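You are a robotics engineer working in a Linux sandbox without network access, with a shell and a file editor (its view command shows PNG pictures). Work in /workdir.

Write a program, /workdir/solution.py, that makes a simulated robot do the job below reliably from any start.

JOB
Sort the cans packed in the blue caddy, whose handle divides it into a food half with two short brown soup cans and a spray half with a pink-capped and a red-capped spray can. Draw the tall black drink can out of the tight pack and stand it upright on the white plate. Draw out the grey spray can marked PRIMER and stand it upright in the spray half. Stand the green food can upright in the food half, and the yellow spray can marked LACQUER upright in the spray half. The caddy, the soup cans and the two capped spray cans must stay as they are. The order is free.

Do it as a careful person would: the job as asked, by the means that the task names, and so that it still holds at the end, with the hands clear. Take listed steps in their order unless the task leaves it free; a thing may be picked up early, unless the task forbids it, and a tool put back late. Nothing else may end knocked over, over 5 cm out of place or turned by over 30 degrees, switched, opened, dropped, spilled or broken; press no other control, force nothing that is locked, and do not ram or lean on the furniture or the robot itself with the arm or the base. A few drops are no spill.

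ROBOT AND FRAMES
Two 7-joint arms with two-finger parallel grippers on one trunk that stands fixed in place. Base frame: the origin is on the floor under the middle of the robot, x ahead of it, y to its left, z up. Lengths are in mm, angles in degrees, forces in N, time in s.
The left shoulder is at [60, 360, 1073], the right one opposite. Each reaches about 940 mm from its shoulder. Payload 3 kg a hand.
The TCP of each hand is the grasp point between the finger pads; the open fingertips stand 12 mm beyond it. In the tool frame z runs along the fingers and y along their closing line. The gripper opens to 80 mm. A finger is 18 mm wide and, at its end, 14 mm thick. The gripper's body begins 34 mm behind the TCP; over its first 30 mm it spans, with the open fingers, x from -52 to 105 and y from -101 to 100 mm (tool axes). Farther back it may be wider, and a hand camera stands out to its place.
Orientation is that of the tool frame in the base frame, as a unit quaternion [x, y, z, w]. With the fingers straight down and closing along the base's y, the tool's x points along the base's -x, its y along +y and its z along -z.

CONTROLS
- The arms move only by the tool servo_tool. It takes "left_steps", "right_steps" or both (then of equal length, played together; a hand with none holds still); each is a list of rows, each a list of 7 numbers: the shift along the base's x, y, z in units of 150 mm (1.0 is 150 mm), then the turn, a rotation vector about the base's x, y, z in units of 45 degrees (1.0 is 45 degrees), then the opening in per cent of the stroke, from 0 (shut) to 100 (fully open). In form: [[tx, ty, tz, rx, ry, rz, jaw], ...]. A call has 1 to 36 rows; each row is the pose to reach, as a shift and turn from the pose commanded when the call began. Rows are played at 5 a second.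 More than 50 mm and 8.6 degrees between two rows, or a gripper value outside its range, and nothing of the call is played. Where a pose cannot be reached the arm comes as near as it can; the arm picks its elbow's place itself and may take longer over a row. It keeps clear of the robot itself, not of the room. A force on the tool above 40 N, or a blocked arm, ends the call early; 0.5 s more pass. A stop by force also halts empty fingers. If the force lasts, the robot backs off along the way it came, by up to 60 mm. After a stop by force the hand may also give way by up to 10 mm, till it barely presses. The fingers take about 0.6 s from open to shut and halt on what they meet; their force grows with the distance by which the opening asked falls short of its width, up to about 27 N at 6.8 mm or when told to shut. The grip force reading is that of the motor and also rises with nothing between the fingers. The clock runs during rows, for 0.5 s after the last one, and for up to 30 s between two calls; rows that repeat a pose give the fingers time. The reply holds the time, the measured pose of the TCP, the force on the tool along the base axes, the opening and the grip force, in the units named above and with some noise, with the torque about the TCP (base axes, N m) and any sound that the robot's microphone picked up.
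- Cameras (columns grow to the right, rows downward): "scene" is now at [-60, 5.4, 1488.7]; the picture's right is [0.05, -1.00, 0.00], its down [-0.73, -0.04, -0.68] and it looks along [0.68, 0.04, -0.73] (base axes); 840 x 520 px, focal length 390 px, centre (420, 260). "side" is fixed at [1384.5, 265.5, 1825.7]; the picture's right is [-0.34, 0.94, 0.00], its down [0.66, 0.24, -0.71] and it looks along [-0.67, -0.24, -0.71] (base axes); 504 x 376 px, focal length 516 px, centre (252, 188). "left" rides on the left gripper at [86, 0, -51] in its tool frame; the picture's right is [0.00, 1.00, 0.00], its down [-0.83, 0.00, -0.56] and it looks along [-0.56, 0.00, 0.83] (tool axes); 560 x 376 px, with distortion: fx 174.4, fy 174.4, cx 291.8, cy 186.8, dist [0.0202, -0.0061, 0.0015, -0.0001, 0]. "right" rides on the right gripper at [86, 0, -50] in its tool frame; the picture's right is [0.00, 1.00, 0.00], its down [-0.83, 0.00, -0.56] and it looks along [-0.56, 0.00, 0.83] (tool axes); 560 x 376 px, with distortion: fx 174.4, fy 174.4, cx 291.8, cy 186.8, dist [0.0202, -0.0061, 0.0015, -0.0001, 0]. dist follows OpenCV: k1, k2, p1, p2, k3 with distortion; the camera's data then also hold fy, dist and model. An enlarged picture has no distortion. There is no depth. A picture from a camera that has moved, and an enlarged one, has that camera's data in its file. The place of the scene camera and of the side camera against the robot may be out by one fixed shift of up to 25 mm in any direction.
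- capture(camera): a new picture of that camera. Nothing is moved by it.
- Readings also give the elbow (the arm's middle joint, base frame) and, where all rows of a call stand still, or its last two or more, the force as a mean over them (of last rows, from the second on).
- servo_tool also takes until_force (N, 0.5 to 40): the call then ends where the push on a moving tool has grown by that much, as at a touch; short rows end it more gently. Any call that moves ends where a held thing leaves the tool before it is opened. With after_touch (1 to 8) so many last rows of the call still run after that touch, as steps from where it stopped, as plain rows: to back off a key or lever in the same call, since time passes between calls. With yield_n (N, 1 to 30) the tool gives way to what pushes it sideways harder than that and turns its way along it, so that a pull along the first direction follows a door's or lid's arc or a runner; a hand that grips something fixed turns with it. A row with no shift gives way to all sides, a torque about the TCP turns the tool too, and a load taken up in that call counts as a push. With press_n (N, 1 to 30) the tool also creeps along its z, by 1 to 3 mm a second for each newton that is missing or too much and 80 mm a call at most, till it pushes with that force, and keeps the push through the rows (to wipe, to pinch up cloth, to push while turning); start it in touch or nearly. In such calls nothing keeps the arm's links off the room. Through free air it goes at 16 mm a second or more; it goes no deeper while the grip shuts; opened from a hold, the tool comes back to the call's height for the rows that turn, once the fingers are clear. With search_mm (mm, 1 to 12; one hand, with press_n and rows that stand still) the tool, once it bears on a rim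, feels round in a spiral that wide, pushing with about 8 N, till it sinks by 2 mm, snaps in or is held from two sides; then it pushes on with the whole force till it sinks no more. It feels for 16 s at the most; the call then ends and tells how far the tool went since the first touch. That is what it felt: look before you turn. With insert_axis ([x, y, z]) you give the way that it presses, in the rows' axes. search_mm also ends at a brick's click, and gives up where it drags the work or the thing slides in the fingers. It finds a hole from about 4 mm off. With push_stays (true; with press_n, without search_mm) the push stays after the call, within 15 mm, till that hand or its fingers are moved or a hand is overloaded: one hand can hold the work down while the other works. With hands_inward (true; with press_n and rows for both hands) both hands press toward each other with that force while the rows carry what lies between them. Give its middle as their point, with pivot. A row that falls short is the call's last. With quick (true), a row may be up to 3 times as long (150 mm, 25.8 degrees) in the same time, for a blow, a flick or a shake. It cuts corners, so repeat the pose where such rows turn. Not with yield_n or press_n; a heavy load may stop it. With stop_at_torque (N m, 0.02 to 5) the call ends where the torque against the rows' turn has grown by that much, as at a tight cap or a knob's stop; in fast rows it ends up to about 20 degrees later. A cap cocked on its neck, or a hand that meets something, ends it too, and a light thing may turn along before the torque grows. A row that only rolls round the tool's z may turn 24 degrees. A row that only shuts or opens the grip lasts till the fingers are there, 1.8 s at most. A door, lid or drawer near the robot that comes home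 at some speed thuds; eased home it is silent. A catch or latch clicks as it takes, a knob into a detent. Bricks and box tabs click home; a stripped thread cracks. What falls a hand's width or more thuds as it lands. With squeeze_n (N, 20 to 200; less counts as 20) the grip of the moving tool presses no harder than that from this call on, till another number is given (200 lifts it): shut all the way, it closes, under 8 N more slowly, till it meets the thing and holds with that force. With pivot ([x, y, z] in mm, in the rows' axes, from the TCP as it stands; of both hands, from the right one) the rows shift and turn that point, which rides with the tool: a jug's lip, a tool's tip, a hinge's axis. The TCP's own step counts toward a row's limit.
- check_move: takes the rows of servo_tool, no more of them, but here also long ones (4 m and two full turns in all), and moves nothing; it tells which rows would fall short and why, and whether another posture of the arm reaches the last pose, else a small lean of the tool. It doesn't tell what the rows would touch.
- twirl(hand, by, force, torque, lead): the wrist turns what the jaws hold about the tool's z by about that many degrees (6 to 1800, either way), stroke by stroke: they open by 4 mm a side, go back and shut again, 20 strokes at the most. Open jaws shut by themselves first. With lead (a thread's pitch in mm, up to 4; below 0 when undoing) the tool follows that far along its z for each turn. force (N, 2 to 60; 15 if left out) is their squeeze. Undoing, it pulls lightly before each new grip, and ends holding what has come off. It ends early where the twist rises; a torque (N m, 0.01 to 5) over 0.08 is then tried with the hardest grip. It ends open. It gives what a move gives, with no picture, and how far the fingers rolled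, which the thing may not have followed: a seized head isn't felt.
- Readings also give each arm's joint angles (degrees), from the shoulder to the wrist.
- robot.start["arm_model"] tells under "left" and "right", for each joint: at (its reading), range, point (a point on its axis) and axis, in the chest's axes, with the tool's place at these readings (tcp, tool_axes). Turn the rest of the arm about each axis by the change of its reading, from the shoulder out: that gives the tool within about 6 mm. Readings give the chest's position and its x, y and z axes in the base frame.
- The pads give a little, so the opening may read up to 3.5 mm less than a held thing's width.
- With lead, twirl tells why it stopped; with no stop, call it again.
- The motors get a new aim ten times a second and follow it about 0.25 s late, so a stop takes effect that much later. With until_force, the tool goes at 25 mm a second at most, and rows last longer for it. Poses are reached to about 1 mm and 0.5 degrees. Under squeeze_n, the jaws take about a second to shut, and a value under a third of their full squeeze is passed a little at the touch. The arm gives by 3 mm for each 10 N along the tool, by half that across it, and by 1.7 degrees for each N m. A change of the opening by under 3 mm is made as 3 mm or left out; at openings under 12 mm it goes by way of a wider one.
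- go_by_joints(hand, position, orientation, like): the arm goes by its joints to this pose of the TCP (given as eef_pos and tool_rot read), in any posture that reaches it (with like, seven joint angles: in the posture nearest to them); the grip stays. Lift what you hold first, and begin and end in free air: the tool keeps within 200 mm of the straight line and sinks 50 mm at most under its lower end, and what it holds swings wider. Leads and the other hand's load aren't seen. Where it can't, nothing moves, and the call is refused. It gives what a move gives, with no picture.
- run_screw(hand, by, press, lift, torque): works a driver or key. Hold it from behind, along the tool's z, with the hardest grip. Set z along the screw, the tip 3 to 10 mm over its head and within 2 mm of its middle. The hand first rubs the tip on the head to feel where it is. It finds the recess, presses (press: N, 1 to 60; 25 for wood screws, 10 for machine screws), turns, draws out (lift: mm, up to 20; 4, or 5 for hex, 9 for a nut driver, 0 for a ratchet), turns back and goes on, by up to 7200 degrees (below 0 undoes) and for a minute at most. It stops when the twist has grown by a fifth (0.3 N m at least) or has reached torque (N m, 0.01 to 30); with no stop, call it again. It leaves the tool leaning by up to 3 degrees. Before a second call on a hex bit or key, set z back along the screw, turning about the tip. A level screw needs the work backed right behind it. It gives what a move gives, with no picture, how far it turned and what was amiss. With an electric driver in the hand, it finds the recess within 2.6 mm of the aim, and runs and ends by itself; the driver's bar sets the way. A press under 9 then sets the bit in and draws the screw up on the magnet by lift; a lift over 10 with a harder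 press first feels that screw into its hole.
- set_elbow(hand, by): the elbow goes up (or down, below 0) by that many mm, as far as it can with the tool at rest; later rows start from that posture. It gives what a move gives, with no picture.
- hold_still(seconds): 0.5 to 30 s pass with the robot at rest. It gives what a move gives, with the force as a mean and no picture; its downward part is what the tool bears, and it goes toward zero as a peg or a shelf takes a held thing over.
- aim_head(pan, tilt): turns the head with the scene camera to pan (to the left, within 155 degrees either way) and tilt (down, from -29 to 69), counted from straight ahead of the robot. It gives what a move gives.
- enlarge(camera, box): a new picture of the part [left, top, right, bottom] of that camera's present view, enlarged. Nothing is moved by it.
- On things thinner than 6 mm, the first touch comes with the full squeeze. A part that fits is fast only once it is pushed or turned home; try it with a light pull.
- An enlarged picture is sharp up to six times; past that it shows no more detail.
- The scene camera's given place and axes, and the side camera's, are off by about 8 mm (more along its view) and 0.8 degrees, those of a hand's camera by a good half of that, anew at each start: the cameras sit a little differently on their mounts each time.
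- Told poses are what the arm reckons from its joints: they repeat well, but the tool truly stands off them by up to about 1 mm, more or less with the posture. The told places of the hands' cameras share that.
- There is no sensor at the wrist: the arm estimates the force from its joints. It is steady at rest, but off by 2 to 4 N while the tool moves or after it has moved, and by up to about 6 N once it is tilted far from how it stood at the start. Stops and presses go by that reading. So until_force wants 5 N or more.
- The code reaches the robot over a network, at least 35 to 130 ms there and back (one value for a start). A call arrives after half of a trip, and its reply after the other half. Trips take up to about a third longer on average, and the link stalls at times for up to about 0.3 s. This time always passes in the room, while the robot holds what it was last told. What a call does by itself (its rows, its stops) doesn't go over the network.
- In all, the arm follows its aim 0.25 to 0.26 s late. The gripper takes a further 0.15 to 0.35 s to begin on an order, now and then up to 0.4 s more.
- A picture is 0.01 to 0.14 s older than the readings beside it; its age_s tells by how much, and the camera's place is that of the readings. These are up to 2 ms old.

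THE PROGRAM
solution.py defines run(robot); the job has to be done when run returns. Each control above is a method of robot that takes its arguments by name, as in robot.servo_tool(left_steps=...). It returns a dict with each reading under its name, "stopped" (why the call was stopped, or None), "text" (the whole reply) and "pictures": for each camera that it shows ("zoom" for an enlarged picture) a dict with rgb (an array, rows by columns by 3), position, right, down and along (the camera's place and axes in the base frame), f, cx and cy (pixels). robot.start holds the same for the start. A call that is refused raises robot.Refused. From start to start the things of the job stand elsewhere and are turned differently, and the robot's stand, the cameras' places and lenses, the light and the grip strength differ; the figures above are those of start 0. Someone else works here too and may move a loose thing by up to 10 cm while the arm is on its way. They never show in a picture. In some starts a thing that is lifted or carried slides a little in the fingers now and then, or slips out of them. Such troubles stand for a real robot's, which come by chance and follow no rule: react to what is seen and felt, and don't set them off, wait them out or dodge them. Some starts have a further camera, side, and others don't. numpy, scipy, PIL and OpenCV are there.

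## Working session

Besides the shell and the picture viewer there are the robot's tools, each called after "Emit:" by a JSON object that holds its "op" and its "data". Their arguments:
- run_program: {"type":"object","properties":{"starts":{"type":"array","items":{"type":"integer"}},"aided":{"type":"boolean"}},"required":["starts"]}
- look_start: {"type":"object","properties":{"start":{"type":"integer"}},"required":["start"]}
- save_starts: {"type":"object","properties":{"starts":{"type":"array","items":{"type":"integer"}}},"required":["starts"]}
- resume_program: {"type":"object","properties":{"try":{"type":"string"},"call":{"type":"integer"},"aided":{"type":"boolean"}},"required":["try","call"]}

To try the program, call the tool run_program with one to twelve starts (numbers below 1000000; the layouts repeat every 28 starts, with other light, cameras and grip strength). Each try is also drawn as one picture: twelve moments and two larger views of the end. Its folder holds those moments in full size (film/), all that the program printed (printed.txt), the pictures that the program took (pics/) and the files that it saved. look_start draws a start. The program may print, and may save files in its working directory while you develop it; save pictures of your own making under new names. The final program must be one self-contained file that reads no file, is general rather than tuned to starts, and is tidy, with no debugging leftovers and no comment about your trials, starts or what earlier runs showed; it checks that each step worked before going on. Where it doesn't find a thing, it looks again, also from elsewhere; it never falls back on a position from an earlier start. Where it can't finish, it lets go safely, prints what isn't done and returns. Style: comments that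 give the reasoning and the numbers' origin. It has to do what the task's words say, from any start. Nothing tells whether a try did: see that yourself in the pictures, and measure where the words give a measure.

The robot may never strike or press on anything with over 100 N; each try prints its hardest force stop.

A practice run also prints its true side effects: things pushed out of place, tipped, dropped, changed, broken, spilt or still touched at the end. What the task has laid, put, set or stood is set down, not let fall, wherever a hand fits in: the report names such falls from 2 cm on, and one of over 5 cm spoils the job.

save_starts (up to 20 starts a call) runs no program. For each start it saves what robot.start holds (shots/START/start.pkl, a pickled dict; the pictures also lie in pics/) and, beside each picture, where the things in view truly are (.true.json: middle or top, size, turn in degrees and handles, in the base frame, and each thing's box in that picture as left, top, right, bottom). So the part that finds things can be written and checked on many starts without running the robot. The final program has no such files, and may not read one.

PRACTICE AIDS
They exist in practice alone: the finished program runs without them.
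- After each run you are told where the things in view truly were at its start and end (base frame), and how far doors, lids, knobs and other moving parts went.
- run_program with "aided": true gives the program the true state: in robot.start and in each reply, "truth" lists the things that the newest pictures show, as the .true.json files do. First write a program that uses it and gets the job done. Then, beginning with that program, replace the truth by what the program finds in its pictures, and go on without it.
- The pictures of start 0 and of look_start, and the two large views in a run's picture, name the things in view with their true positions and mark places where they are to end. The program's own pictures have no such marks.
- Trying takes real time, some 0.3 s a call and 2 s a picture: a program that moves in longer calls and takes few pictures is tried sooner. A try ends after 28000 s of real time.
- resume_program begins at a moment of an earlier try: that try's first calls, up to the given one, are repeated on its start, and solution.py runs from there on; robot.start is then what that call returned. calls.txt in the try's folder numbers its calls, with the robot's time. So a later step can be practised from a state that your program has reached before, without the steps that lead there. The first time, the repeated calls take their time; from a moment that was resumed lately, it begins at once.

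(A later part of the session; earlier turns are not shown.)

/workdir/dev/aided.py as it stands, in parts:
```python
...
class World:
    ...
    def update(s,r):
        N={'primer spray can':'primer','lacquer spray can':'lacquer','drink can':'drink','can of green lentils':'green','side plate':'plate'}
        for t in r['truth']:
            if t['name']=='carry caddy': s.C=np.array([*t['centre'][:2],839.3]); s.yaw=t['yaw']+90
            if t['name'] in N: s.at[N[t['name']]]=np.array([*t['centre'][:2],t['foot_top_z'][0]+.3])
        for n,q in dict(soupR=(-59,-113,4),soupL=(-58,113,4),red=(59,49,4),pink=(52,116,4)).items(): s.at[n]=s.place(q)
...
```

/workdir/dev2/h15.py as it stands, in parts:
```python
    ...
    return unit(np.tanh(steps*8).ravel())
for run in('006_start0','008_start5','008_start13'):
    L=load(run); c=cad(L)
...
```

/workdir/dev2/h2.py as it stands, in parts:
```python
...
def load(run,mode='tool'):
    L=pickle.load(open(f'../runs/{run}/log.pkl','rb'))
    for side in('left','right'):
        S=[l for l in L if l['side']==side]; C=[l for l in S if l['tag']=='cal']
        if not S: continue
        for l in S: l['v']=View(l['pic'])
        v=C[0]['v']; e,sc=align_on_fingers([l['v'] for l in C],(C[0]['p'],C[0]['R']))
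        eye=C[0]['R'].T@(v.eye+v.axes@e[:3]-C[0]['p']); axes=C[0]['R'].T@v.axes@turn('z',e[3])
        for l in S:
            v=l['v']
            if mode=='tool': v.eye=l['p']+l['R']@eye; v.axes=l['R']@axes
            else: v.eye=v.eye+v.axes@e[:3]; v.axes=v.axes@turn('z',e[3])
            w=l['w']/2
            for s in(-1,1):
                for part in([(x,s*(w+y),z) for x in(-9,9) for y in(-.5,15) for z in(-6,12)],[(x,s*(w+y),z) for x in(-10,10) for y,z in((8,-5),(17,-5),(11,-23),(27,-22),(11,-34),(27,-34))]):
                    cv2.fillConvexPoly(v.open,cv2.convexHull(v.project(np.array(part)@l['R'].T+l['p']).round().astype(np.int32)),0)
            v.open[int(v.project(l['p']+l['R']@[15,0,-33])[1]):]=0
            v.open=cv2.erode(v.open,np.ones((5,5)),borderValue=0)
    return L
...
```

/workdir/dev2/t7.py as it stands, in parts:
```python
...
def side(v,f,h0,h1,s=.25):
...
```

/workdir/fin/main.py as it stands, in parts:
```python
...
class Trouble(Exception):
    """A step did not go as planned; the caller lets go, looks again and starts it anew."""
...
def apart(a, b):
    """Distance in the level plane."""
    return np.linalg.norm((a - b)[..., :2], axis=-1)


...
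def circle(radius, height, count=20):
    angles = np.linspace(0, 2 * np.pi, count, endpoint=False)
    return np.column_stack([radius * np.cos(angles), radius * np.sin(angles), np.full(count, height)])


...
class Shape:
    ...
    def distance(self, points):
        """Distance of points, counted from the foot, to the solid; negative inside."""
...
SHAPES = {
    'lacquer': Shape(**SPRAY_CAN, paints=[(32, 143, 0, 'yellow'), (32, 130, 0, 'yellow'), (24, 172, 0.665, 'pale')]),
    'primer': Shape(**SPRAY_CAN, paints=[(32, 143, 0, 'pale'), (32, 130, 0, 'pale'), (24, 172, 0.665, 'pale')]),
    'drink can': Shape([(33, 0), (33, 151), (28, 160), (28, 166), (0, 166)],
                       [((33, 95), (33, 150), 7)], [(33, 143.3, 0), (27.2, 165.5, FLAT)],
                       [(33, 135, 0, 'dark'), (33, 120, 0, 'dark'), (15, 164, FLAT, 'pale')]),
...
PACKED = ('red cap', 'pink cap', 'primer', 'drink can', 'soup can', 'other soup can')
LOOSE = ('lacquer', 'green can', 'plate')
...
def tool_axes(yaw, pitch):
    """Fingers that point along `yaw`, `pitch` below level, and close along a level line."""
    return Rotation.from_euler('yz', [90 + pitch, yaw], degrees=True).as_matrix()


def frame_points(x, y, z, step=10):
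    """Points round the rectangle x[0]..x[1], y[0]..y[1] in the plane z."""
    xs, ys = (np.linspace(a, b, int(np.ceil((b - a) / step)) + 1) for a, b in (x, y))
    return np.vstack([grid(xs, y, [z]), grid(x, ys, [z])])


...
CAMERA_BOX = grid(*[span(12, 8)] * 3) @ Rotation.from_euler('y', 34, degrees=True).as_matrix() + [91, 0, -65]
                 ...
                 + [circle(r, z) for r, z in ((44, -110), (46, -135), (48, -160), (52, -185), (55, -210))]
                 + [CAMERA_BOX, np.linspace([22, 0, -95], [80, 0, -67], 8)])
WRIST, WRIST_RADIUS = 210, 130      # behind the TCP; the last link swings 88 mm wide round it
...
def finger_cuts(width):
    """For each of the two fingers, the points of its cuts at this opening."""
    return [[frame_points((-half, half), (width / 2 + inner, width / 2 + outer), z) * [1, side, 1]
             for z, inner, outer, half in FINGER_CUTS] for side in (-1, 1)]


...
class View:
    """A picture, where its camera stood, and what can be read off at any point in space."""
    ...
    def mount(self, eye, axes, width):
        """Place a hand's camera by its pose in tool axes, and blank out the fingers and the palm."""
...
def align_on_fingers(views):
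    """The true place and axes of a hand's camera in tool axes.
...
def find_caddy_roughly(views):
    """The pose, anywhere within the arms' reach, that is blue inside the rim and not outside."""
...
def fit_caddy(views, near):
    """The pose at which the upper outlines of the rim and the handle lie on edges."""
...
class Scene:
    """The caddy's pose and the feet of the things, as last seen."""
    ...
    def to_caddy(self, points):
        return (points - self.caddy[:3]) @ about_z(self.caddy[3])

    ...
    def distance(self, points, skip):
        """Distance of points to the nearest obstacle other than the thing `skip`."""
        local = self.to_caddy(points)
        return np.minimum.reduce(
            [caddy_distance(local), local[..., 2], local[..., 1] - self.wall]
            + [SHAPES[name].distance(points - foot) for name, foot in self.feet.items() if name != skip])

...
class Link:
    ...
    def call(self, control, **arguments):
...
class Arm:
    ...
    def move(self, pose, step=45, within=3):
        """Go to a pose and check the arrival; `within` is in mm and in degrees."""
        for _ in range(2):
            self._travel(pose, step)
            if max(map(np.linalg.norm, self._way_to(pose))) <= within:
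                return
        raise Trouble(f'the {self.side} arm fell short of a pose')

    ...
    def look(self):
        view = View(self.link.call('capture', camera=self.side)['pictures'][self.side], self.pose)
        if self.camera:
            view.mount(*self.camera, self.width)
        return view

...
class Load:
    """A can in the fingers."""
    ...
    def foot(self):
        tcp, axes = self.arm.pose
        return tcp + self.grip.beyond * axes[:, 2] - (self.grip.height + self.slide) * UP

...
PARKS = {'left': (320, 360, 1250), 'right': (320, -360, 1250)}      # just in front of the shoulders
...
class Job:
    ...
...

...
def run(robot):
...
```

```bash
    # -------- looking

    def find_caddy(self):
        """Park both hands by way of free air, up, back and then aside, and look for the caddy."""
        for arm in (self.left, self.right):
            (x, y, _), (park_x, park_y, park_z) = arm.pose[0], PARKS[arm.side]
            for place in ((x, y, park_z), (park_x, y, park_z), (park_x, park_y, park_z)):
                arm.move((np.array(place), tool_axes(0, 90)), within=50)
        for pan in (0, 35, -35):
            self.link.call('aim_head', pan=pan, tilt=45)
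            scene = View(self.link.call('capture', camera='scene')['pictures']['scene'])
            caddy, score = find_caddy_roughly([scene, self.left.look(), self.right.look()])
            if score > 0.3:
                self.scene = Scene(caddy)
                return
        raise Trouble('the caddy is not in sight')

    def tour(self, arm, back=0):
        self.use(arm)
        views = []
        for place, yaw, pitch in TOURS[arm.side]:
            arm.move(self.station(np.add(place, (-back, 0, 0)), yaw, pitch), within=30)
            views.append(arm.look())
        if not arm.camera:
            arm.align(views)
        return views

    def find(self, names, views):
        """Search the whole of the caddy or of the worktop round it for each of these things."""
        places = self.scene.to_base(grid(span(200, 4), span(640, 4), [0]))
        inside = self.scene.inside(places)
        for name in names:
            self.scene.locate(name, views, places[inside == (name in PACKED)])

    def survey(self):
        self.find_caddy()
        scene = self.scene
        left = self.tour(self.left)
        scene.caddy, _ = fit_caddy(left, find_caddy_roughly(left)[0])
        right = self.tour(self.right)
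        scene.caddy, score = fit_caddy(left + right, scene.caddy)
        if score < 0.3:
            raise Trouble('the caddy does not fit its model')
        self.find(PACKED, left)
        self.find(LOOSE, right)
        for arm, back in product((self.right, self.left), (60, 120)):
            missing = [name for name in PACKED + LOOSE if name not in scene.feet]
            if missing:
                self.find(missing, self.tour(arm, back))
        if any(name not in scene.feet for name in PACKED):
            raise Trouble('not all cans in the caddy are in sight')
        # A pillar stands beyond the plate, so the hands keep to the span of the things seen.
        scene.wall = min([scene.to_caddy(foot)[1] - SHAPES[name].radius for name, foot in scene.feet.items()] + [-490])

    def seek(self, name, grip, yaw):
        """Look afresh for a can from just short of its place, and if need be from elsewhere.

        Anything loose may have been moved by 100 mm, so those neighbours are followed, too.
        """
        arm, scene = self.busy, self.scene
        for heading, behind in ((yaw, grip.behind), (yaw / 2, grip.behind + 50), (0, 20)):
            axes = tool_axes(heading, 70)
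            arm.move((scene.above(scene.feet[name] - behind * unit(axes[:, 2] * [1, 1, 0]), FREE), axes), within=20)
            views = [arm.look()]
            for other in LOOSE:
                if other != name and other in scene.feet and not scene.inside(scene.feet[other]):
                    scene.follow(other, views, 120)
            if scene.follow(name, views, 120):
                return
        if not scene.follow(name, self.tour(arm), 300):
            raise Trouble(f'the {name} is not seen standing')

    def at_goal(self, name):
        foot = self.scene.feet[name]
        if name == 'drink can':
            return 'plate' in self.scene.feet and apart(foot, self.scene.feet['plate']) < 30
        like = 'soup can' if name == 'green can' else 'red cap'
        return self.scene.inside(foot) and self.scene.to_caddy(foot)[0] * self.scene.to_caddy(self.scene.feet[like])[0] > 0

    # -------- taking and setting down

    def choose_yaw(self, name, grip, yaws, preferred):
        """The reachable heading with the most room, up to 15 mm; of equals, the most convenient."""
        rooms = {yaw: self.scene.clearance(name, grip, yaw) for yaw in yaws}
        ranked = sorted(rooms, key=lambda yaw: 0.02 * abs(yaw - preferred) - min(rooms[yaw], 15))
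        foot = self.scene.feet[name]
        for yaw in ranked[:24]:
            # The model is good to about 2 mm, and a brush that slight moves nothing.
            if rooms[yaw] > -2 and self.busy.reaches([grip.pose(foot, yaw, 60), grip.pose(foot, yaw)]):
                return yaw
        raise Trouble(f'there is no clear grip on the {name}')

    def take(self, arm, name, grip, yaws, preferred):
        """Close the fingers on a can, checking at each stage that it still stands where it did."""
        scene = self.scene
        self.use(arm)
        arm.opening = grip.opening
        self.seek(name, grip, preferred)
        yaw = self.choose_yaw(name, grip, yaws, preferred)
        planned = scene.feet[name]
        before = grip.pose(planned, yaw, 60)
        for pose in ((scene.above(before[0], FREE), tool_axes(yaw, min(grip.pitch, 70))), before):
            arm.move(pose, step=35, within=10)
            arm.raise_elbow()
            if not scene.follow(name, [arm.look()], 45) or apart(scene.feet[name], planned) > 8:
                raise Trouble(f'the {name} is no longer where it was')
        arm.move(grip.pose(scene.feet[name], yaw, 45), step=15)
        if arm.feel(grip.pose(scene.feet[name], yaw), 6):
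            raise Trouble(f'the hand met something on its way to the {name}')
        arm.move(grip.pose(scene.feet[name], yaw), step=4, within=1.5)
        arm.set_opening(0)
        arm.load = Load(arm, name, grip, yaw)
        if not arm.load.firm:
            raise Trouble(f'the fingers closed to {arm.width:.0f} mm, which is not the {name}')
        return arm.load

    def lift(self, load):
        """Try the grip over the first 20 mm, where a slip does no harm."""
        load.arm.move(load.pose(load.foot + 20 * UP), step=7)
        load.measure_slide()
        if not load.firm or load.slide > 6:
            raise Trouble(f'the {load.name} slid in the fingers')

    def haul(self, load, goal, yaw):
        """Carry a can straight up, as far as it needs, and over to above its goal."""
        scene = self.scene
        corner, height = scene.route(load.name, load.foot, goal)
        if load.foot[2] < scene.caddy[2] + height - 3:
            load.carry_to(scene.above(load.foot, height), load.yaw)
            load.measure_slide()
        for point in (corner, goal):
            load.carry_to(scene.above(point, height), yaw)
        load.arm.raise_elbow()

    def feel_down(self, load):
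        """Lower a can till it stands, and tell how far its foot is then over the ground.

        The force estimate wanders by a few newtons, so an early touch is tried again.
        """
        ground = self.scene.standing(load.name, load.foot)
        gap = np.inf
        for _ in range(4):
            before = gap
            touched = load.arm.feel(load.pose(ground - 8 * UP), 5)
            gap = load.foot[2] - ground[2]
            if not touched or gap < 3 or before - gap < 2:
                break
        return gap

    def set_down(self, load):
        """Stand a can on the ground under it, and let go only if the touch came at that height."""
        ground = self.scene.standing(load.name, load.foot)
        if load.foot[2] > ground[2] + 30:
            load.carry_to(ground + 25 * UP, load.yaw, step=20)
        gap = self.feel_down(load)
        if gap > 5:
            load.measure_slide()
            gap = load.foot[2] - ground[2]
        if gap > 5:
            raise Trouble(f'the {load.name} met something {gap:.0f} mm over the ground')
        self.release(load)
        self.seek(load.name, load.grip, min(load.yaw, 50))

    def release(self, load):
        self.scene.feet[load.name] = self.scene.standing(load.name, load.foot)
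        load.arm.load = None
        load.arm.set_opening(load.grip.release)
        self.withdraw()

    def let_go(self):
        """After trouble: take a held can back the way it came, stand it down and get clear."""
        load = self.busy and self.busy.load
        if load:
            with suppress(Trouble):
                for pose in reversed(load.trail):
                    if not load.lost:
                        load.arm.move(pose, step=20, within=10)
            with suppress(Trouble):
                if not load.lost and load.arm.width > 20:
                    self.feel_down(load)
            self.release(load)
        elif self.busy:
            self.withdraw()

    # -------- the four cans

    def need_room(self, name, foot):
        if self.scene.room_for(name, foot) < 4:
            raise Trouble(f'there is no room for the {name}')

    def shift_along(self, name):
        """Move a spray can from the end slot up to the capped cans, pinched from above.

        The pinch is slight, so the can is lifted by only 10 mm and moved in short
        stretches: should it slip, it is not dragged far enough to tip.
        """
        scene = self.scene
        capped = min(scene.to_caddy(scene.feet[cap])[1] for cap in ('red cap', 'pink cap'))
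        # The capped can's radius, half the opening at release, a finger and 3 mm to spare.
        goal = scene.to_base((END_SLOT[0] - 3, capped - (33 + 36 + 13 + 3), FLOOR_Z))
        self.need_room(name, goal)
        load = self.take(self.left, name, PINCH, [0], 0)
        for foot in np.linspace(scene.feet[name], goal, 5):
            self.left.move(load.pose(foot + 10 * UP), step=7)
            if not load.firm:
                raise Trouble(f'the {name} slipped out of the pinch')
        self.set_down(load)

    def stow_spray_can(self, name):
        scene = self.scene
        slot = scene.to_base(END_SLOT)
        other = 'lacquer' if name == 'primer' else 'primer'
        if other in scene.feet and apart(scene.feet[other], slot) < 70:
            self.shift_along(other)
        self.need_room(name, slot)
        load = self.take(self.right, name, SPRAY_GRIP, range(-30, 91, 2), 35)
        self.lift(load)
        # The hand has to end along the half, but the arm reaches that heading only low down.
        self.haul(load, slot, scene.caddy[3] + 50)
        load.carry_to(slot + 135 * UP, load.yaw)
        load.carry_to(slot + 75 * UP, scene.caddy[3] + 95, step=15)
        self.set_down(load)

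    def serve_drink(self, name):
        scene = self.scene
        if 'plate' not in scene.feet:
            raise Trouble('the plate was not found')
        load = self.take(self.right, name, DRINK_GRIP, range(-20, 61, 2), 25)
        self.lift(load)
        # From 180 mm short of the plate, the camera sees all of it beside the can.
        self.haul(load, np.array([load.foot[0], scene.feet['plate'][1] + 180, load.foot[2]]), 0)
        if not scene.follow('plate', [self.right.look()], 120):
            raise Trouble('the plate is out of sight')
        # Turned by -35 degrees, the hand is narrower towards the pillar than the plate is.
        self.haul(load, scene.feet['plate'], -35)
        self.set_down(load)

    def stow_food_can(self, name):
        scene = self.scene
        middle = scene.to_caddy((scene.feet['soup can'] + scene.feet['other soup can']) / 2)
        # 4 mm out from the middle of the half, which gives the hand more room at the handle.
        slot = scene.to_base((np.copysign(63, middle[0]), middle[1], FLOOR_Z))
        self.need_room(name, slot)
        load = self.take(self.left, name, FOOD_GRIP, range(-100, 61, 4), -40)
        self.lift(load)
        self.haul(load, slot, scene.caddy[3])
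        self.set_down(load)

    def sort(self, name, step):
        """Do a step till its can is seen standing at its goal."""
        if name not in self.scene.feet:
            return
        for _ in range(ATTEMPTS):
            try:
                step(name)
                if self.at_goal(name):
                    self.done.add(name)
                    return
            except Trouble as trouble:
                print(f'{name}: {trouble}')
                self.let_go()

    def work(self):
        self.survey()
        self.sort('lacquer', self.stow_spray_can)
        self.sort('primer', self.stow_spray_can)
        self.sort('drink can', self.serve_drink)
        self.sort('green can', self.stow_food_can)


def run(robot):
    job = Job(robot)
    try:
        job.work()
    except Trouble as trouble:
        print(f'Stopped: {trouble}')
    with suppress(Trouble):
        job.let_go()
        job.park()
    for name, goal in GOALS.items():
        print(f'The {name} stands {goal}.' if name in job.done else f'Not done: the {name} does not stand {goal}.')
E
cat > debug.py <<'E'


# ======== development hooks ========
import pickle as _pk, time as _tm
_LOG=[]; _J=[]
def _t(): return _J[0].link.readings['time_s']
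_search=search
def search(shape,views,feet):
    f,s=_search(shape,views,feet); far=feet[apart(feet,f)>25]; far=far[::1+len(far)//4000]
    s2=_search(shape,views,far)[1] if len(far) else 0
    _LOG.append(('search',[n for n in SHAPES if SHAPES[n] is shape][0],[v.no for v in views],f,s,s2,_t())); return f,s
_look=Arm.look
def _look2(self):
    v=_look(self); v.no=sum(l[0]=='view' for l in _LOG)
    d={k:(x if k!='rgb' else x.astype(np.uint8)) for k,x in v.__dict__.items() if k not in('maps','open')}
    _LOG.append(('view',self.side,d,self.width,self.camera,_t())); return v
Arm.look=_look2
def _wrap(cls,name,what):
    f=getattr(cls,name)
    def g(self,*a,**k):
        r=f(self,*a,**k); _LOG.append((name,what(self,r,*a),_t())); return r
    setattr(cls,name,g)
_wrap(Load,'measure_slide',lambda s,r:(s.name,int(s.slide),s.arm.width))
_wrap(Job,'feel_down',lambda s,r,l:(l.name,round(float(r),1)))
_wrap(Job,'choose_yaw',lambda s,r,n,g,*a:(n,r,round(float(s.scene.clearance(n,g,r)),1)))
_wrap(Job,'take',lambda s,r,arm,n,*a:(n,arm.width,s.link.readings[arm.side+'_finger_force']))
_wrap(Scene,'route',lambda s,r,n,*a:(n,r[1]))
_wrap(Job,'find_caddy',lambda s,r:s.scene.caddy.round(1))
_wrap(Job,'survey',lambda s,r:s.scene.caddy.round(2))
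_call=Link.call
def _call2(self,control,**a):
    if len(_LOG)>2500 or self.readings['time_s']>900: raise RuntimeError('budget')
    try: r=_call(self,control,**a)
    except Trouble as e: _LOG.append(('refused',str(e),_t())); raise
    _LOG.append(('call',control,{k:v for k,v in r.items() if k not in('pictures','text','truth')} if control!='check_move' else r['text'],_t())); return r
Link.call=_call2
_init=Job.__init__
def _init2(self,robot): _init(self,robot); _J.append(self)
Job.__init__=_init2
_run=run
def run(robot):
    try: _run(robot)
    finally: _pk.dump(_LOG,open('log.pkl','wb'))
E
python3 -c "
import main,numpy as np,sys
sys.path.insert(0,'../dev'); import aided
print(abs(main.tool_axes(37,52)-aided.tool_axes(37,52)).max())
P=np.random.default_rng(0).uniform([-200,-250,0],[200,250,260],(20000,3)); print(abs(main.caddy_distance(P)-aided.caddy_dist(P)).max())
print(abs(main.SHAPES['green can'].distance(P)-aided.can_dist(P,np.zeros(3),aided.TIN)).max(), main.BODY.shape)
from scipy.spatial import cKDTree as K
print(K(main.BODY).query(aided.BODY)[0].max(), K(main.CAMERA_BOX).query(aided.BODY[(aided.BODY[:,0]>82)])[0].max())
"
```

```text
2.220446049250313e-16
0.09862929705340662
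0.0 (650, 3)
33.141009800732455 0.0
```

```bash
cd /workdir/fin && python3 - <<'E'
s=open('main.py').read()
s=s.replace("""                 + [CAMERA_BOX, np.linspace([22, 0, -95], [80, 0, -67], 8)])""","""                 + [frame_points((-52, -31), (-15, 15), z) for z in (-45, -65, -85)]
                 + [CAMERA_BOX, np.linspace([22, 0, -95], [80, 0, -67], 8)])""")
open('main.py','w').write(s)
E
cat > mock.py <<'E'
import main as M, numpy as np, pickle, sys
from scipy.spatial.transform import Rotation as Rot
st=pickle.load(open('../shots/0/start.pkl','rb'))
class Robot:
    class Refused(Exception): pass
    def __init__(s,C=(670,190),lac=(24,-256),gre=(-70,-250),pla=(-59,-438),faults={}):
        s.C=np.array([*C,839.3]); s.faults=faults; s.n=0; s.t=0
        s.T={n:s.C+q for n,q in {'lacquer':(*lac,0),'green can':(*gre,0),'plate':(*pla,0),'primer':(-59,-36,4),'drink can':(-58,36,4),'soup can':(-59,-113,4),'other soup can':(-58,113,4),'red cap':(59,49,4),'pink cap':(52,116,4)}.items()}
        s.A={k:dict(p=np.array(st[k+'_eef_pos']),R=Rot.from_quat(st[k+'_tool_rot']).as_matrix(),w=80,held=None) for k in('left','right')}
        s.start=s.reply(); s.minc=1e9; s.grabs=0
    def reply(s,stop=None):
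        r=dict(stopped=stop,text='',time_s=s.t)
        for k,a in s.A.items(): r.update({k+'_eef_pos':list(a['p']),k+'_tool_rot':list(Rot.from_matrix(a['R']).as_quat()),k+'_gripper_width':a['w'],k+'_finger_force':0})
        return r
    def ground(s,f):
        q=f-s.C
        return 839.3+(4 if abs(q[0])<130 and abs(q[1])<180 else 6 if M.apart(f,s.T['plate'])<60 else 0)
    def servo_tool(s,left_steps=None,right_steps=None,until_force=None):
        s.n+=1; k='left' if left_steps else 'right'; rows=np.array(left_steps or right_steps); a=s.A[k]; p0,R0=a['p'].copy(),a['R'].copy()
        assert len(rows)<=36 and s.n<1500; d=np.diff(np.vstack([np.zeros(7),rows]),axis=0); s.t+=.6+.2*len(rows)
        assert np.linalg.norm(d[:,:3],axis=1).max()*150<50 and np.linalg.norm(d[:,3:6],axis=1).max()*45<8.6
        for r in rows:
            a['p']=p0+r[:3]*150; a['R']=Rot.from_rotvec(r[3:6]*45,degrees=True).as_matrix()@R0; w=r[6]*.8
            if a['held'] and w>60: n=a['held']; assert s.T[n][2]-s.ground(s.T[n])<3,'drop'; a['held']=None
            if not a['held']:
                a['w']=w
                if w==0:
                    for n,f in s.T.items():
                        if M.apart(f,a['p'])<10 and a['p'][2]-f[2]<175: a['held']=n; a['rel']=a['R'].T@(f-a['p']); a['w']=2*M.SHAPES[n].radius-.7; s.grabs+=1; a['up']=0; a['R0']=a['R']
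            n=a['held']
            if n:
                f=a['p']+a['R']@a['rel']; g=s.ground(f); fault=s.faults.get(s.grabs)
                if fault and f[2]-g>fault[1]:
                    s.faults.pop(s.grabs)
                    if fault[0]=='out': a['held']=None; a['w']=0; s.T[n]=np.array([*f[:2],g]); return s.reply('the held thing left the tool')
                    if fault[0]=='block': return s.reply('the arm was blocked')
                    a['rel']=a['rel']-a['R'].T@M.UP*fault[0]; f=a['p']+a['R']@a['rel']
                if f[2]<g-.5:
                    if until_force: a['p'][2]+=g-f[2]; s.T[n]=np.array([*f[:2],g]); return s.reply('changed by as much as was asked')
                    a['rel']=a['rel']+a['R'].T@M.UP*(g-f[2]); f[2]=g
                s.T[n]=f
            sc=M.Scene(np.r_[s.C,0]); sc.feet=s.T; sc.wall=-550 if a['p'][0]>s.C[0]-200 else -1e9
            hand=np.vstack([M.BODY,*sum(M.finger_cuts(max(a['w'],50)),[])])@a['R'].T+a['p']
            c=sc.distance(hand,n).min()
            if n: c=min(c,sc.distance(M.circle(M.SHAPES[n].radius,8)+s.T[n]+[0,0,20*(n=='drink can')],n).min())
            if c<2.5 and c<s.minc-.2: s.minc=c; print('   tight',round(c,1),k,n,(a['p']-s.C).round(),a['w'])
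        s.minc=1e9
        return s.reply()
    def check_move(s,**k): return dict(text='ok')
    def set_elbow(s,**k): s.t+=1.5; return s.reply()
    def aim_head(s,**k): return s.reply()
    def capture(s,camera):
        s.n+=1; f=s.faults.pop(('look',sum(1 for _ in s.__dict__.setdefault('looks',[]))),None); s.looks.append(1)
        if f: s.T[f[0]]=s.T[f[0]]+f[1]
        return dict(pictures={camera:st['pictures'][camera]})
def go(**k):
    R=Robot(**k)
    def search(shape,views,feet):
        for n,f in R.T.items():
            if M.SHAPES[n] is shape and M.apart(feet,f).min()<5: return f.copy(),1
        return feet[0],.3
    M.search=search; M.find_caddy_roughly=lambda v:(np.r_[R.C,0],1); M.fit_caddy=lambda v,n:(np.r_[R.C,0],1)
    M.align_on_fingers=lambda v:(np.array([86,0,-50]),np.array([[0,1,0],[-.83,0,-.56],[-.56,0,.83]]).T)
    def ms(l): l.slide=max(0,l.slide+l.foot[2]-R.T[l.name][2])
    M.Load.measure_slide=ms
    M.run(R); print(R.n,'calls',round(R.t),'s',{n[:3]:(f-R.C).round().tolist() for n,f in R.T.items() if n in M.GOALS})
if __name__=='__main__':
    go()
    go(lac=(-104,-355),gre=(-34,-236),pla=(59,-433),faults={1:('out',10),2:(17,10),3:(12,100),4:('out',5),7:('block',200),('look',12):('lacquer',[60,60,0])})
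E
time python3 mock.py
```

```text
   tight 1.7 left None [  70. -114.  172.] 80.0
   tight 1.7 left None [  70. -114.  172.] 80.0
   tight 1.7 left None [ 67. -36. 172.] 72.0
The lacquer stands in the spray half.
The primer stands in the spray half.
The drink can stands on the plate.
The green can stands in the food half.
157 calls 213 s {'lac': [68.0, -36.0, 4.0], 'gre': [-63.0, 0.0, 4.0], 'pri': [71.0, -114.0, 4.0], 'dri': [-59.0, -438.0, 6.0]}
lacquer: the lacquer is no longer where it was
   tight -8.9 right lacquer [ -47. -297.  156.] 63.3
   tight -8.9 right lacquer [ -47. -297.  162.] 63.3
lacquer: the held thing left the tool
   tight -8.9 right lacquer [ -47. -297.  156.] 63.3
   tight -8.9 right lacquer [ -47. -297.  162.] 63.3
lacquer: the lacquer slid in the fingers
   tight -8.9 right lacquer [ -47. -297.  172.] 63.3
   tight -8.9 right lacquer [ -47. -297.  156.] 63.3
   tight -8.9 right lacquer [ -47. -297.  162.] 63.3
   tight -8.9 right lacquer [ -47. -297.  197.] 63.3
   tight 1.7 left None [  70. -114.  172.] 80.0
   tight 1.7 left None [  70. -114.  172.] 80.0
primer: the held thing left the tool
   tight 1.7 left None [  70. -114.  172.] 80.0
   tight 1.7 left None [  70. -114.  172.] 80.0
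   tight 1.7 left None [ 67. -36. 172.] 72.0
   tight 2.5 left None [ -34. -236.   95.] 80.0
   tight 2.5 left None [ -34. -236.   95.] 80.0
   tight 2.5 left None [-63.   0.  99.] 80.0
   tight 2.5 left None [-63.   0. 116.] 80.0
The lacquer stands in the spray half.
The primer stands in the spray half.
The drink can stands on the plate.
The green can stands in the food half.
207 calls 274 s {'lac': [68.0, -36.0, 4.0], 'gre': [-63.0, 0.0, 4.0], 'pri': [71.0, -114.0, 4.0], 'dri': [59.0, -433.0, 6.0]}
real	0m8.560s
user	0m7.953s
sys	0m0.100s
```

```bash
cd /workdir/fin && cat > t_old.py <<'E'
from main import *
import main as M,pickle,time
for run in('006_start0','008_start5','008_start13'):
    L=pickle.load(open(f'../runs/{run}/log.pkl','rb')); t=time.time()
    T={}
    for side,idx in(('left',[0,1,2,5]),('right',[6,7,9,11])):
        V=[View(L[i]['pic'],(L[i]['p'],L[i]['R'])) for i in idx]; cam=align_on_fingers(V)
        for v in V: v.mount(*cam,80)
        T[side]=V
    c,s0=find_caddy_roughly(T['left']); c,s1=fit_caddy(T['left'],c); c,s2=fit_caddy(T['left']+T['right'],c)
    print(run,c.round(1),round(s0,2),round(s1,2),round(s2,2))
    J=Job.__new__(Job); J.scene=Scene(c); _s=search; out=[]
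    def s_(shape,views,feet):
        f,s=_s(shape,views,feet); far=feet[apart(feet,f)>25]; out.append(f'{J.scene.to_caddy(f)[:2].round(1)} {s:.2f}/{_s(shape,views,far)[1]:.2f}'); return f,s
    M.search=s_; J.find(PACKED,T['left']); J.find(LOOSE,T['right']); M.search=_s
    print(*[n[:4]+o for n,o in zip(PACKED+LOOSE,out)],round(time.time()-t))
E
python3 t_old.py
```

```text
006_start0 [6.697e+02 1.898e+02 8.397e+02 1.000e-01] 0.88 0.65 0.62
red [57.3 49.5] 0.96/0.56 pink[ 50.2 114.5] 0.96/0.62 prim[-58.9 -36. ] 0.87/0.59 drin[-58.8  35.6] 0.93/0.58 soup[-58.5 113. ] 1.09/1.02 othe[ -59.6 -112.1] 1.02/0.56 lacq[  23.6 -255.9] 0.77/0.36 gree[ -67.6 -250.3] 0.71/0.45 plat[ -56.8 -437.1] 1.12/0.78 16
008_start5 [720.5 190.1 839.4   0. ] 0.91 0.61 0.61
red [56.1 50.5] 0.88/0.39 pink[ 49.5 115.5] 0.90/0.58 prim[-59.6 -35.9] 0.90/0.58 drin[-59.8  36. ] 0.84/0.54 soup[-59.8 113.5] 1.01/0.99 othe[ -59.2 -112.8] 0.99/0.57 lacq[  93.9 -252.4] 0.76/0.37 gree[ -96.8 -236.2] 0.69/0.47 plat[  -0.5 -410.2] 1.14/0.75 18
008_start13 [ 6.199e+02  2.394e+02  8.398e+02 -1.000e-01] 0.92 0.64 0.6
red [57.  49.4] 0.94/0.35 pink[ 50.4 114.9] 0.98/0.41 prim[-58.9 -35.7] 0.90/0.59 drin[-57.7  35.6] 0.91/0.59 soup[-58.5 113.3] 1.06/1.00 othe[ -59.7 -113.1] 1.00/0.47 lacq[ 106.9 -233.8] 0.81/0.36 gree[ -81. -250.] 0.66/0.47 plat[  21.4 -422.3] 1.09/0.78 17
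```

```bash
cd /workdir/fin && cat main.py debug.py > ../solution.py
```

```text
(no output)
```

Emit:
{"op": "run_program", "data": {"starts": [41,47]}}

```text
start 41: the program ran to its end; ended at 9 s after 7 calls; force stops 0; side effects: none; picture: runs/011_start41/film.png
truly, at the start (base frame, mm): drink can middle [562.0, 276.0, 926.0], turned -90.0 degrees; side plate middle [640.0, -184.0, 849.0], turned -82.0 degrees; primer spray can middle [561.0, 204.0, 934.0], turned -90.0 degrees; caddy top [679.0, 239.0, 844.0], turned -90.0 degrees; can of green lentils middle [537.0, -10.0, 895.0], turned 16.0 degrees; lacquer spray can middle [727.0, 5.0, 930.0], turned 172.0 degrees; lacquer can button middle [727.0, 5.0, 1033.0], slid to -0.0 (shut 0.0, open 4.0); lid middle [672.0, 356.0, 1035.0], turned -90.0 degrees; primer can button middle [561.0, 204.0, 1037.0], slid to -0.0 (shut 0.0, open 4.0); lid middle [678.0, 289.0, 997.0], turned -90.0 degrees; can of soup middle [562.0, 353.0, 898.0], turned -90.0 degrees; air freshener can middle [677.0, 358.0, 943.0], turned -90.0 degrees; can of soup middle [561.0, 127.0, 898.0], turned -90.0 degrees; carry caddy middle [620.0, 240.0, 945.0], turned -90.0 degrees; penetrating oil can middle [679.0, 289.0, 925.0], turned -90.0 degrees
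truly, at the end (base frame, mm): drink can middle [562.0, 276.0, 926.0], turned -90.0 degrees; side plate middle [640.0, -184.0, 849.0], turned -82.0 degrees; primer spray can middle [561.0, 204.0, 934.0], turned -90.0 degrees; caddy top [679.0, 239.0, 844.0], turned -90.0 degrees; can of green lentils middle [537.0, -10.0, 895.0], turned 16.0 degrees; lacquer spray can middle [727.0, 5.0, 930.0], turned 172.0 degrees; primer can button middle [561.0, 204.0, 1037.0], slid to -0.0 (shut 0.0, open 4.0); lid middle [672.0, 356.0, 1035.0], turned -90.0 degrees; can of soup middle [562.0, 353.0, 898.0], turned -90.0 degrees; lid middle [678.0, 289.0, 997.0], turned -90.0 degrees
truly, parts that move: lacquer can button slides from 0 (shut) to 4 (open) mm: -0 at the start, -0 to -0 on the way, -0 at the end; primer can button slides from 0 (shut) to 4 (open) mm: -0 at the start, -0 to -0 on the way, -0 at the end
Stopped: aim_head was refused: no such method
Not done: the lacquer does not stand in the spray half.
Not done: the primer does not stand in the spray half.
Not done: the drink can does not stand on the plate.
Not done: the green can does not stand in the food half.

start 47: the program ran to its end; ended at 12 s after 7 calls; force stops 0; side effects: none; picture: runs/011_start47/film.png
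truly, at the start (base frame, mm): drink can middle [612.0, 176.0, 926.0], turned -90.0 degrees; side plate middle [729.0, -293.0, 849.0], turned -93.0 degrees; primer spray can middle [611.0, 104.0, 934.0], turned -90.0 degrees; can of green lentils middle [636.0, -96.0, 894.0], turned -6.0 degrees; lacquer spray can middle [566.0, -215.0, 931.0], turned -140.0 degrees; lacquer can button middle [569.0, -215.0, 1033.0], slid to -0.0 (shut 0.0, open 4.0); primer can button middle [611.0, 104.0, 1037.0], slid to -0.0 (shut 0.0, open 4.0); lid middle [721.0, 256.0, 1035.0], turned -90.0 degrees; can of soup middle [612.0, 253.0, 898.0], turned -90.0 degrees; lid middle [728.0, 190.0, 997.0], turned -90.0 degrees; carry caddy middle [670.0, 140.0, 945.0], turned -90.0 degrees; can of soup middle [611.0, 27.0, 898.0], turned -90.0 degrees; air freshener can middle [727.0, 259.0, 943.0], turned -90.0 degrees; penetrating oil can middle [729.0, 190.0, 925.0], turned -90.0 degrees
truly, at the end (base frame, mm): drink can middle [612.0, 176.0, 926.0], turned -90.0 degrees; side plate middle [729.0, -293.0, 849.0], turned -93.0 degrees; primer spray can middle [611.0, 104.0, 934.0], turned -90.0 degrees; can of green lentils middle [636.0, -96.0, 894.0], turned -6.0 degrees; lacquer spray can middle [566.0, -215.0, 931.0], turned -140.0 degrees; lacquer can button middle [569.0, -215.0, 1033.0], slid to -0.0 (shut 0.0, open 4.0); primer can button middle [611.0, 104.0, 1037.0], slid to -0.0 (shut 0.0, open 4.0)
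truly, parts that move: lacquer can button slides from 0 (shut) to 4 (open) mm: -0 at the start, -0 to -0 on the way, -0 at the end; primer can button slides from 0 (shut) to 4 (open) mm: -0 at the start, -0 to -0 on the way, -0 at the end
Stopped: aim_head was refused: no such method
Not done: the lacquer does not stand in the spray half.
Not done: the primer does not stand in the spray half.
Not done: the drink can does not stand on the plate.
Not done: the green can does not stand in the food half.
```

```bash
cd /workdir/fin && python3 - <<'E'
s=open('main.py').read()
old=s[s.index("        for pan in (0, 35, -35):"):s.index("        raise Trouble('the caddy is not in sight')")]
new='''        for inward, pitch in ((0, 90), (35, 75), (-20, 75)):
            views = [View(self.link.call('capture', camera='scene')['pictures']['scene'])]
            for arm, yaw in ((self.left, -inward), (self.right, inward)):
                arm.move((np.array(PARKS[arm.side]), tool_axes(yaw, pitch)), within=50)
                views.append(arm.look())
            caddy, score = find_caddy_roughly(views)
            if score > 0.3:
                self.scene = Scene(caddy)
                return
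'''
s=s.replace(old,new)
s=s.replace('''            for place in ((x, y, park_z), (park_x, y, park_z), (park_x, park_y, park_z)):
''','''            for place in ((x, y, park_z), (park_x, y, park_z)):
''').replace("(x, y, _), (park_x, park_y, park_z) = ","(x, y, _), (park_x, _, park_z) = ")
s=s.replace('''            views = [View(self.link.call('capture', camera='scene')['pictures']['scene'])]
''','''            views = []
''').replace('''            caddy, score = find_caddy_roughly(views)
''','''            views.append(View(self.link.call('capture', camera='scene')['pictures']['scene']))
            caddy, score = find_caddy_roughly(views)
''')
open('main.py','w').write(s)
E
python3 mock.py | grep -v tight | head -5; cat main.py debug.py > ../solution.py
```

```text
The lacquer stands in the spray half.
The primer stands in the spray half.
The drink can stands on the plate.
The green can stands in the food half.
157 calls 213 s {'lac': [68.0, -36.0, 4.0], 'gre': [-63.0, 0.0, 4.0], 'pri': [71.0, -114.0, 4.0], 'dri': [-59.0, -438.0, 6.0]}
```

Emit:
{"op": "run_program", "data": {"starts": [69,75]}}

```text
start 69: the program ran to its end; ended at 323 s after 249 calls; force stops 2, the hardest at 44 N; side effects: none; picture: runs/012_start69/film.png
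truly, at the start (base frame, mm): drink can middle [562.0, 276.0, 926.0], turned -90.0 degrees; side plate middle [640.0, -184.0, 849.0], turned -82.0 degrees; primer spray can middle [561.0, 204.0, 934.0], turned -90.0 degrees; can of green lentils middle [537.0, -10.0, 895.0], turned 16.0 degrees; lacquer spray can middle [727.0, 5.0, 930.0], turned 172.0 degrees; lid middle [672.0, 356.0, 1035.0], turned -90.0 degrees; primer can button middle [561.0, 204.0, 1037.0], slid to -0.0 (shut 0.0, open 4.0); lid middle [678.0, 289.0, 997.0], turned -90.0 degrees; can of soup middle [562.0, 353.0, 898.0], turned -90.0 degrees; lacquer can button middle [727.0, 5.0, 1033.0], slid to -0.0 (shut 0.0, open 4.0); air freshener can middle [677.0, 358.0, 943.0], turned -90.0 degrees; penetrating oil can middle [679.0, 289.0, 925.0], turned -90.0 degrees; carry caddy middle [620.0, 240.0, 945.0], turned -90.0 degrees; can of soup middle [561.0, 127.0, 898.0], turned -90.0 degrees
truly, at the end (base frame, mm): drink can middle [583.0, 279.0, 926.0], turned -88.0 degrees; side plate middle [640.0, -184.0, 849.0], turned -82.0 degrees; primer spray can middle [566.0, 207.0, 934.0], turned -19.0 degrees; caddy top [702.0, 248.0, 843.0], turned -88.0 degrees; can of green lentils middle [537.0, -10.0, 895.0], turned 16.0 degrees; lacquer spray can middle [712.0, 211.0, 934.0], turned -121.0 degrees; primer can button middle [565.0, 207.0, 1037.0], slid to -0.0 (shut 0.0, open 4.0); can of soup middle [580.0, 356.0, 898.0], turned -88.0 degrees; lid middle [702.0, 376.0, 1033.0], turned -73.0 degrees
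truly, parts that move: primer can button slides from 0 (shut) to 4 (open) mm: -0 at the start, -0 to -0 on the way, -0 at the end; lacquer can button slides from 0 (shut) to 4 (open) mm: -0 at the start, -0 to -0 on the way, -0 at the end; paint tin handle turns from 0 (shut) to 205 (open) degrees: -0 at the start, -0 to -0 on the way, -0 at the end
primer: stopped in row 3 (left hand): the held thing left the tool; the commanded pose is now the measured one
primer: stopped in row 6 (right hand): the arm was blocked (forearm on something outside); the commanded pose is now the measured one
primer: stopped in row 6 (right hand): the arm was blocked (forearm on something outside); the commanded pose is now the measured one
primer: the right arm fell short of a pose
primer: the right arm fell short of a pose
drink can: there is no clear grip on the drink can
drink can: there is no clear grip on the drink can
drink can: there is no clear grip on the drink can
drink can: there is no clear grip on the drink can
drink can: there is no clear grip on the drink can
green can: there is no room for the green can
green can: there is no room for the green can
green can: there is no room for the green can
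green can: there is no room for the green can
green can: there is no room for the green can
The lacquer stands in the spray half.
Not done: the primer does not stand in the spray half.
Not done: the drink can does not stand on the plate.
Not done: the green can does not stand in the food half.

start 75: the program ran to its end; ended at 168 s after 138 calls; force stops 0; side effects: none; picture: runs/012_start75/film.png
truly, at the start (base frame, mm): drink can middle [612.0, 176.0, 926.0], turned -90.0 degrees; side plate middle [729.0, -293.0, 849.0], turned -93.0 degrees; primer spray can middle [611.0, 104.0, 934.0], turned -90.0 degrees; can of green lentils middle [636.0, -96.0, 894.0], turned -6.0 degrees; caddy top [612.0, 140.0, 843.0], turned -90.0 degrees; lacquer spray can middle [566.0, -215.0, 931.0], turned -140.0 degrees; lacquer can button middle [569.0, -215.0, 1033.0], slid to -0.0 (shut 0.0, open 4.0); primer can button middle [611.0, 104.0, 1037.0], slid to -0.0 (shut 0.0, open 4.0); lid middle [722.0, 256.0, 1035.0], turned -90.0 degrees; lid middle [728.0, 189.0, 997.0], turned -90.0 degrees; can of soup middle [612.0, 253.0, 898.0], turned -90.0 degrees; carry caddy middle [670.0, 140.0, 945.0], turned -90.0 degrees; can of soup middle [611.0, 27.0, 898.0], turned -90.0 degrees; air freshener can middle [727.0, 258.0, 943.0], turned -90.0 degrees; penetrating oil can middle [729.0, 189.0, 925.0], turned -90.0 degrees
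truly, at the end (base frame, mm): drink can middle [632.0, 176.0, 926.0], turned -85.0 degrees; side plate middle [729.0, -293.0, 849.0], turned -93.0 degrees; primer spray can middle [621.0, 110.0, 934.0], turned -109.0 degrees; can of green lentils middle [636.0, -96.0, 894.0], turned -6.0 degrees; lacquer spray can middle [566.0, -215.0, 931.0], turned -140.0 degrees; lacquer can button middle [569.0, -215.0, 1033.0], slid to -0.0 (shut 0.0, open 4.0); primer can button middle [621.0, 110.0, 1037.0], slid to -0.0 (shut 0.0, open 4.0)
truly, parts that move: lacquer can button slides from 0 (shut) to 4 (open) mm: -0 at the start, -0 to -0 on the way, -0 at the end; primer can button slides from 0 (shut) to 4 (open) mm: -0 at the start, -0 to -0 on the way, -0 at the end
lacquer: the lacquer is no longer where it was
lacquer: the lacquer is no longer where it was
lacquer: the lacquer is no longer where it was
lacquer: the lacquer is no longer where it was
lacquer: the lacquer is no longer where it was
primer: there is no clear grip on the primer
primer: there is no clear grip on the primer
primer: there is no clear grip on the primer
primer: there is no clear grip on the primer
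primer: there is no clear grip on the primer
drink can: there is no clear grip on the drink can
drink can: there is no clear grip on the drink can
drink can: there is no clear grip on the drink can
drink can: there is no clear grip on the drink can
drink can: there is no clear grip on the drink can
green can: there is no room for the green can
green can: there is no room for the green can
green can: there is no room for the green can
green can: there is no room for the green can
green can: there is no room for the green can
Not done: the lacquer does not stand in the spray half.
Not done: the primer does not stand in the spray half.
Not done: the drink can does not stand on the plate.
Not done: the green can does not stand in the food half.
```

```bash
cd /workdir/fin && cat > lg.py <<'E'
import pickle,sys,numpy as np
from scipy.spatial.transform import Rotation as Rot
np.set_printoptions(suppress=True,linewidth=200)
def load(run): return pickle.load(open(f'/workdir/runs/{run}/log.pkl','rb'))
def show(run,t0=0,t1=1e9,calls=False):
    L=load(run); C=np.zeros(3); last={}
    for l in L:
        if l[0]=='survey': C=l[1][:3]
    for l in L:
        t=l[-1]
        if l[0]=='call' and l[1]!='check_move' and 'left_eef_pos' in l[2]:
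            r=l[2]; side=max(('left','right'),key=lambda s:np.abs(np.r_[r[s+'_joint angles'],r[s+'_gripper_width']]-last.get(s,0)).sum())
            for s in('left','right'): last[s]=np.r_[r[s+'_joint angles'],r[s+'_gripper_width']]
        if not t0<=t<=t1: continue
        if l[0]=='search': print(f'{t:.0f} see {l[1][:5]} v{l[2][0]} {(l[3]-C)[:2].round(1)} {l[4]:.2f}/{l[5]:.2f}')
        elif l[0]=='view': pass
        elif l[0]=='call':
            r=l[2]
            if l[1]=='check_move':
                if 'short' in r: print('   check',r[:150])
            elif 'left_eef_pos' in r and(calls or(r['stopped'] and 'as was asked' not in r['stopped'])):
                R=Rot.from_quat(r[side+'_tool_rot']).as_matrix()
                print(f'{t:.0f} {l[1][:5]} {side[0]} {(r[side+"_eef_pos"]-C).round().astype(int)} y{np.degrees(np.arctan2(-R[0,1],R[1,1])):.0f} p{np.degrees(np.arcsin(min(1,-R[2,2]))):.0f} w{r[side+"_gripper_width"]:.0f} q{np.round(r[side+"_joint angles"]).astype(int)} el{np.round(r[side+"_elbow"]).astype(int)} {(r["stopped"] or "")[17:70]}')
        else: print(f'{t:.0f}',*l[:-1])
if __name__=='__main__': show(sys.argv[1],*map(float,sys.argv[2:]))
E
python3 lg.py 012_start75 0 75 1
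```

```text
1 servo r [-205 -335  327] y-0 p90 w80 q[ 11 -20   9 126   3  74  18] el[  29 -352 1398] 
3 servo l [-367   42  414] y-0 p90 w80 q[ 17 -44  11 130   8  93  25] el[ -97  390 1358] 
4 servo r [-206 -335  414] y-0 p90 w80 q[ 10 -19   9 112   3  86  19] el[  32 -352 1398] 
6 servo r [-368 -335  413] y-0 p90 w80 q[ 14 -46  11 132   8  93  23] el[-107 -387 1352] 
7 servo l [-369  221  414] y-0 p90 w80 q[ 11 -53  -6 136  -5  97   7] el[-137  408 1329] 
9 servo r [-368 -498  414] y0 p90 w80 q[ 10 -53  -5 136  -4  97   6] el[-138 -401 1330] 
9 find_caddy [585.  212.5 691.2   4. ]
12 servo l [-148  131  215] y4 p90 w80 q[ 15  -9  -4 132  -1  57  15] el[  93  357 1398] 
13 servo l [-147  131  214] y4 p90 w80 q[ 15  -9  -4 132  -1  57  15] el[  94  357 1398] 
16 servo l [-123   73  195] y-66 p90 w80 q[ 20  -1  -3 126   0  55 -50] el[ 134  339 1390] 
18 servo l [-154  -50  195] y-26 p80 w80 q[ 25  -2   5 130  -1  42   5] el[ 120  324 1392] 
19 servo l [-63  58 192] y3 p89 w79 q[ 18   9  -2 113   2  57  18] el[ 187  323 1372] 
22 servo l [-61  57 229] y4 p90 w80 q[ 18   8  -2 110   0  63  20] el[ 178  324 1375] 
23 servo l [-63  58 302] y3 p70 w80 q[ 19  -5  -1 120  -9  46  26] el[ 113  344 1395] 
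25 servo l [-59  62 362] y-0 p90 w80 q[18  5 -2 93  0 82 15] el[ 167  329 1380] 
28 servo l [-366  221  414] y0 p90 w80 q[ 15 -53  -8 136  -6  97   9] el[-133  422 1329] 
30 servo r [-120 -287  362] y-0 p85 w80 q[ 14  -5   9 107  -1  74  23] el[ 108 -335 1395] 
31 servo r [-120 -288  361] y-0 p85 w80 q[ 14  -5   9 107  -1  74  23] el[ 107 -335 1395] 
33 servo r [ -42 -298  343] y-61 p90 w80 q[13 11  7 89 -2 80 80] el[ 193 -320 1369] 
35 servo r [ -19 -248  332] y0 p90 w80 q[12 19 13 79 -4 82 25] el[ 231 -305 1346] 
38 servo r [ -41 -219  341] y79 p90 w80 q[  7  18  22  80  -7  83 -50] el[ 225 -307 1350] 
38 see red c v2 [-14.1  28.6] 0.26/0.20
38 see pink  v2 [-63.1 122.8] 0.29/0.18
38 see prime v2 [-74.4 -36.9] 0.53/0.45
38 see drink v2 [-73.5  33.3] 0.66/0.43
38 see soup  v2 [-73.4 114.8] 0.64/0.60
38 see soup  v2 [ -75.  -118.1] 0.60/0.58
38 see lacqu v6 [-119.3 -354. ] 0.71/0.35
38 see green v6 [ -49.6 -234.7] 0.62/0.37
38 see plate v6 [  42.7 -433. ] 1.06/0.73
49 servo r [-151 -295  360] y2 p85 w80 q[  4 -12  18 114   2  73  20] el[  71 -334 1398] 
52 servo r [ -71 -301  341] y-58 p90 w80 q[ 2  5 19 96 -2 78 79] el[ 167 -331 1380] 
54 servo r [ -52 -252  330] y2 p90 w80 q[ 3 13 23 89 -5 79 24] el[ 202 -321 1365] 
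57 servo r [ -73 -222  339] y82 p90 w80 q[  0  12  30  89  -6  80 -52] el[ 197 -319 1367] 
57 see red c v10 [62.6 56.3] 0.58/0.51
57 see pink  v10 [ 53.1 124.3] 0.79/0.61
57 see prime v10 [-65.  -26.3] 0.86/0.42
61 servo r [-211 -297  360] y1 p85 w80 q[ -8 -24  29 123  10  74  15] el[   2 -312 1391] 
64 servo r [-130 -304  340] y-58 p90 w80 q[-18  -6  37 109   4  76  76] el[ 104 -322 1394] 
66 servo r [-112 -253  330] y2 p90 w80 q[-13   2  39 103  -1  76  24] el[ 144 -326 1387] 
69 servo r [-133 -224  340] y82 p90 w80 q[-10   0  39 102   0  77 -53] el[ 135 -320 1388] 
69 see red c v14 [66.1 56.8] 0.38/0.30
72 servo r [ -91 -294  360] y1 p85 w80 q[-13  -1  34 102  -1  74  20] el[ 130 -329 1390] 
74 servo r [-367 -498  414] y0 p90 w80 q[-18 -54  10 136   8  97 -11] el[-133 -284 1325] 
```

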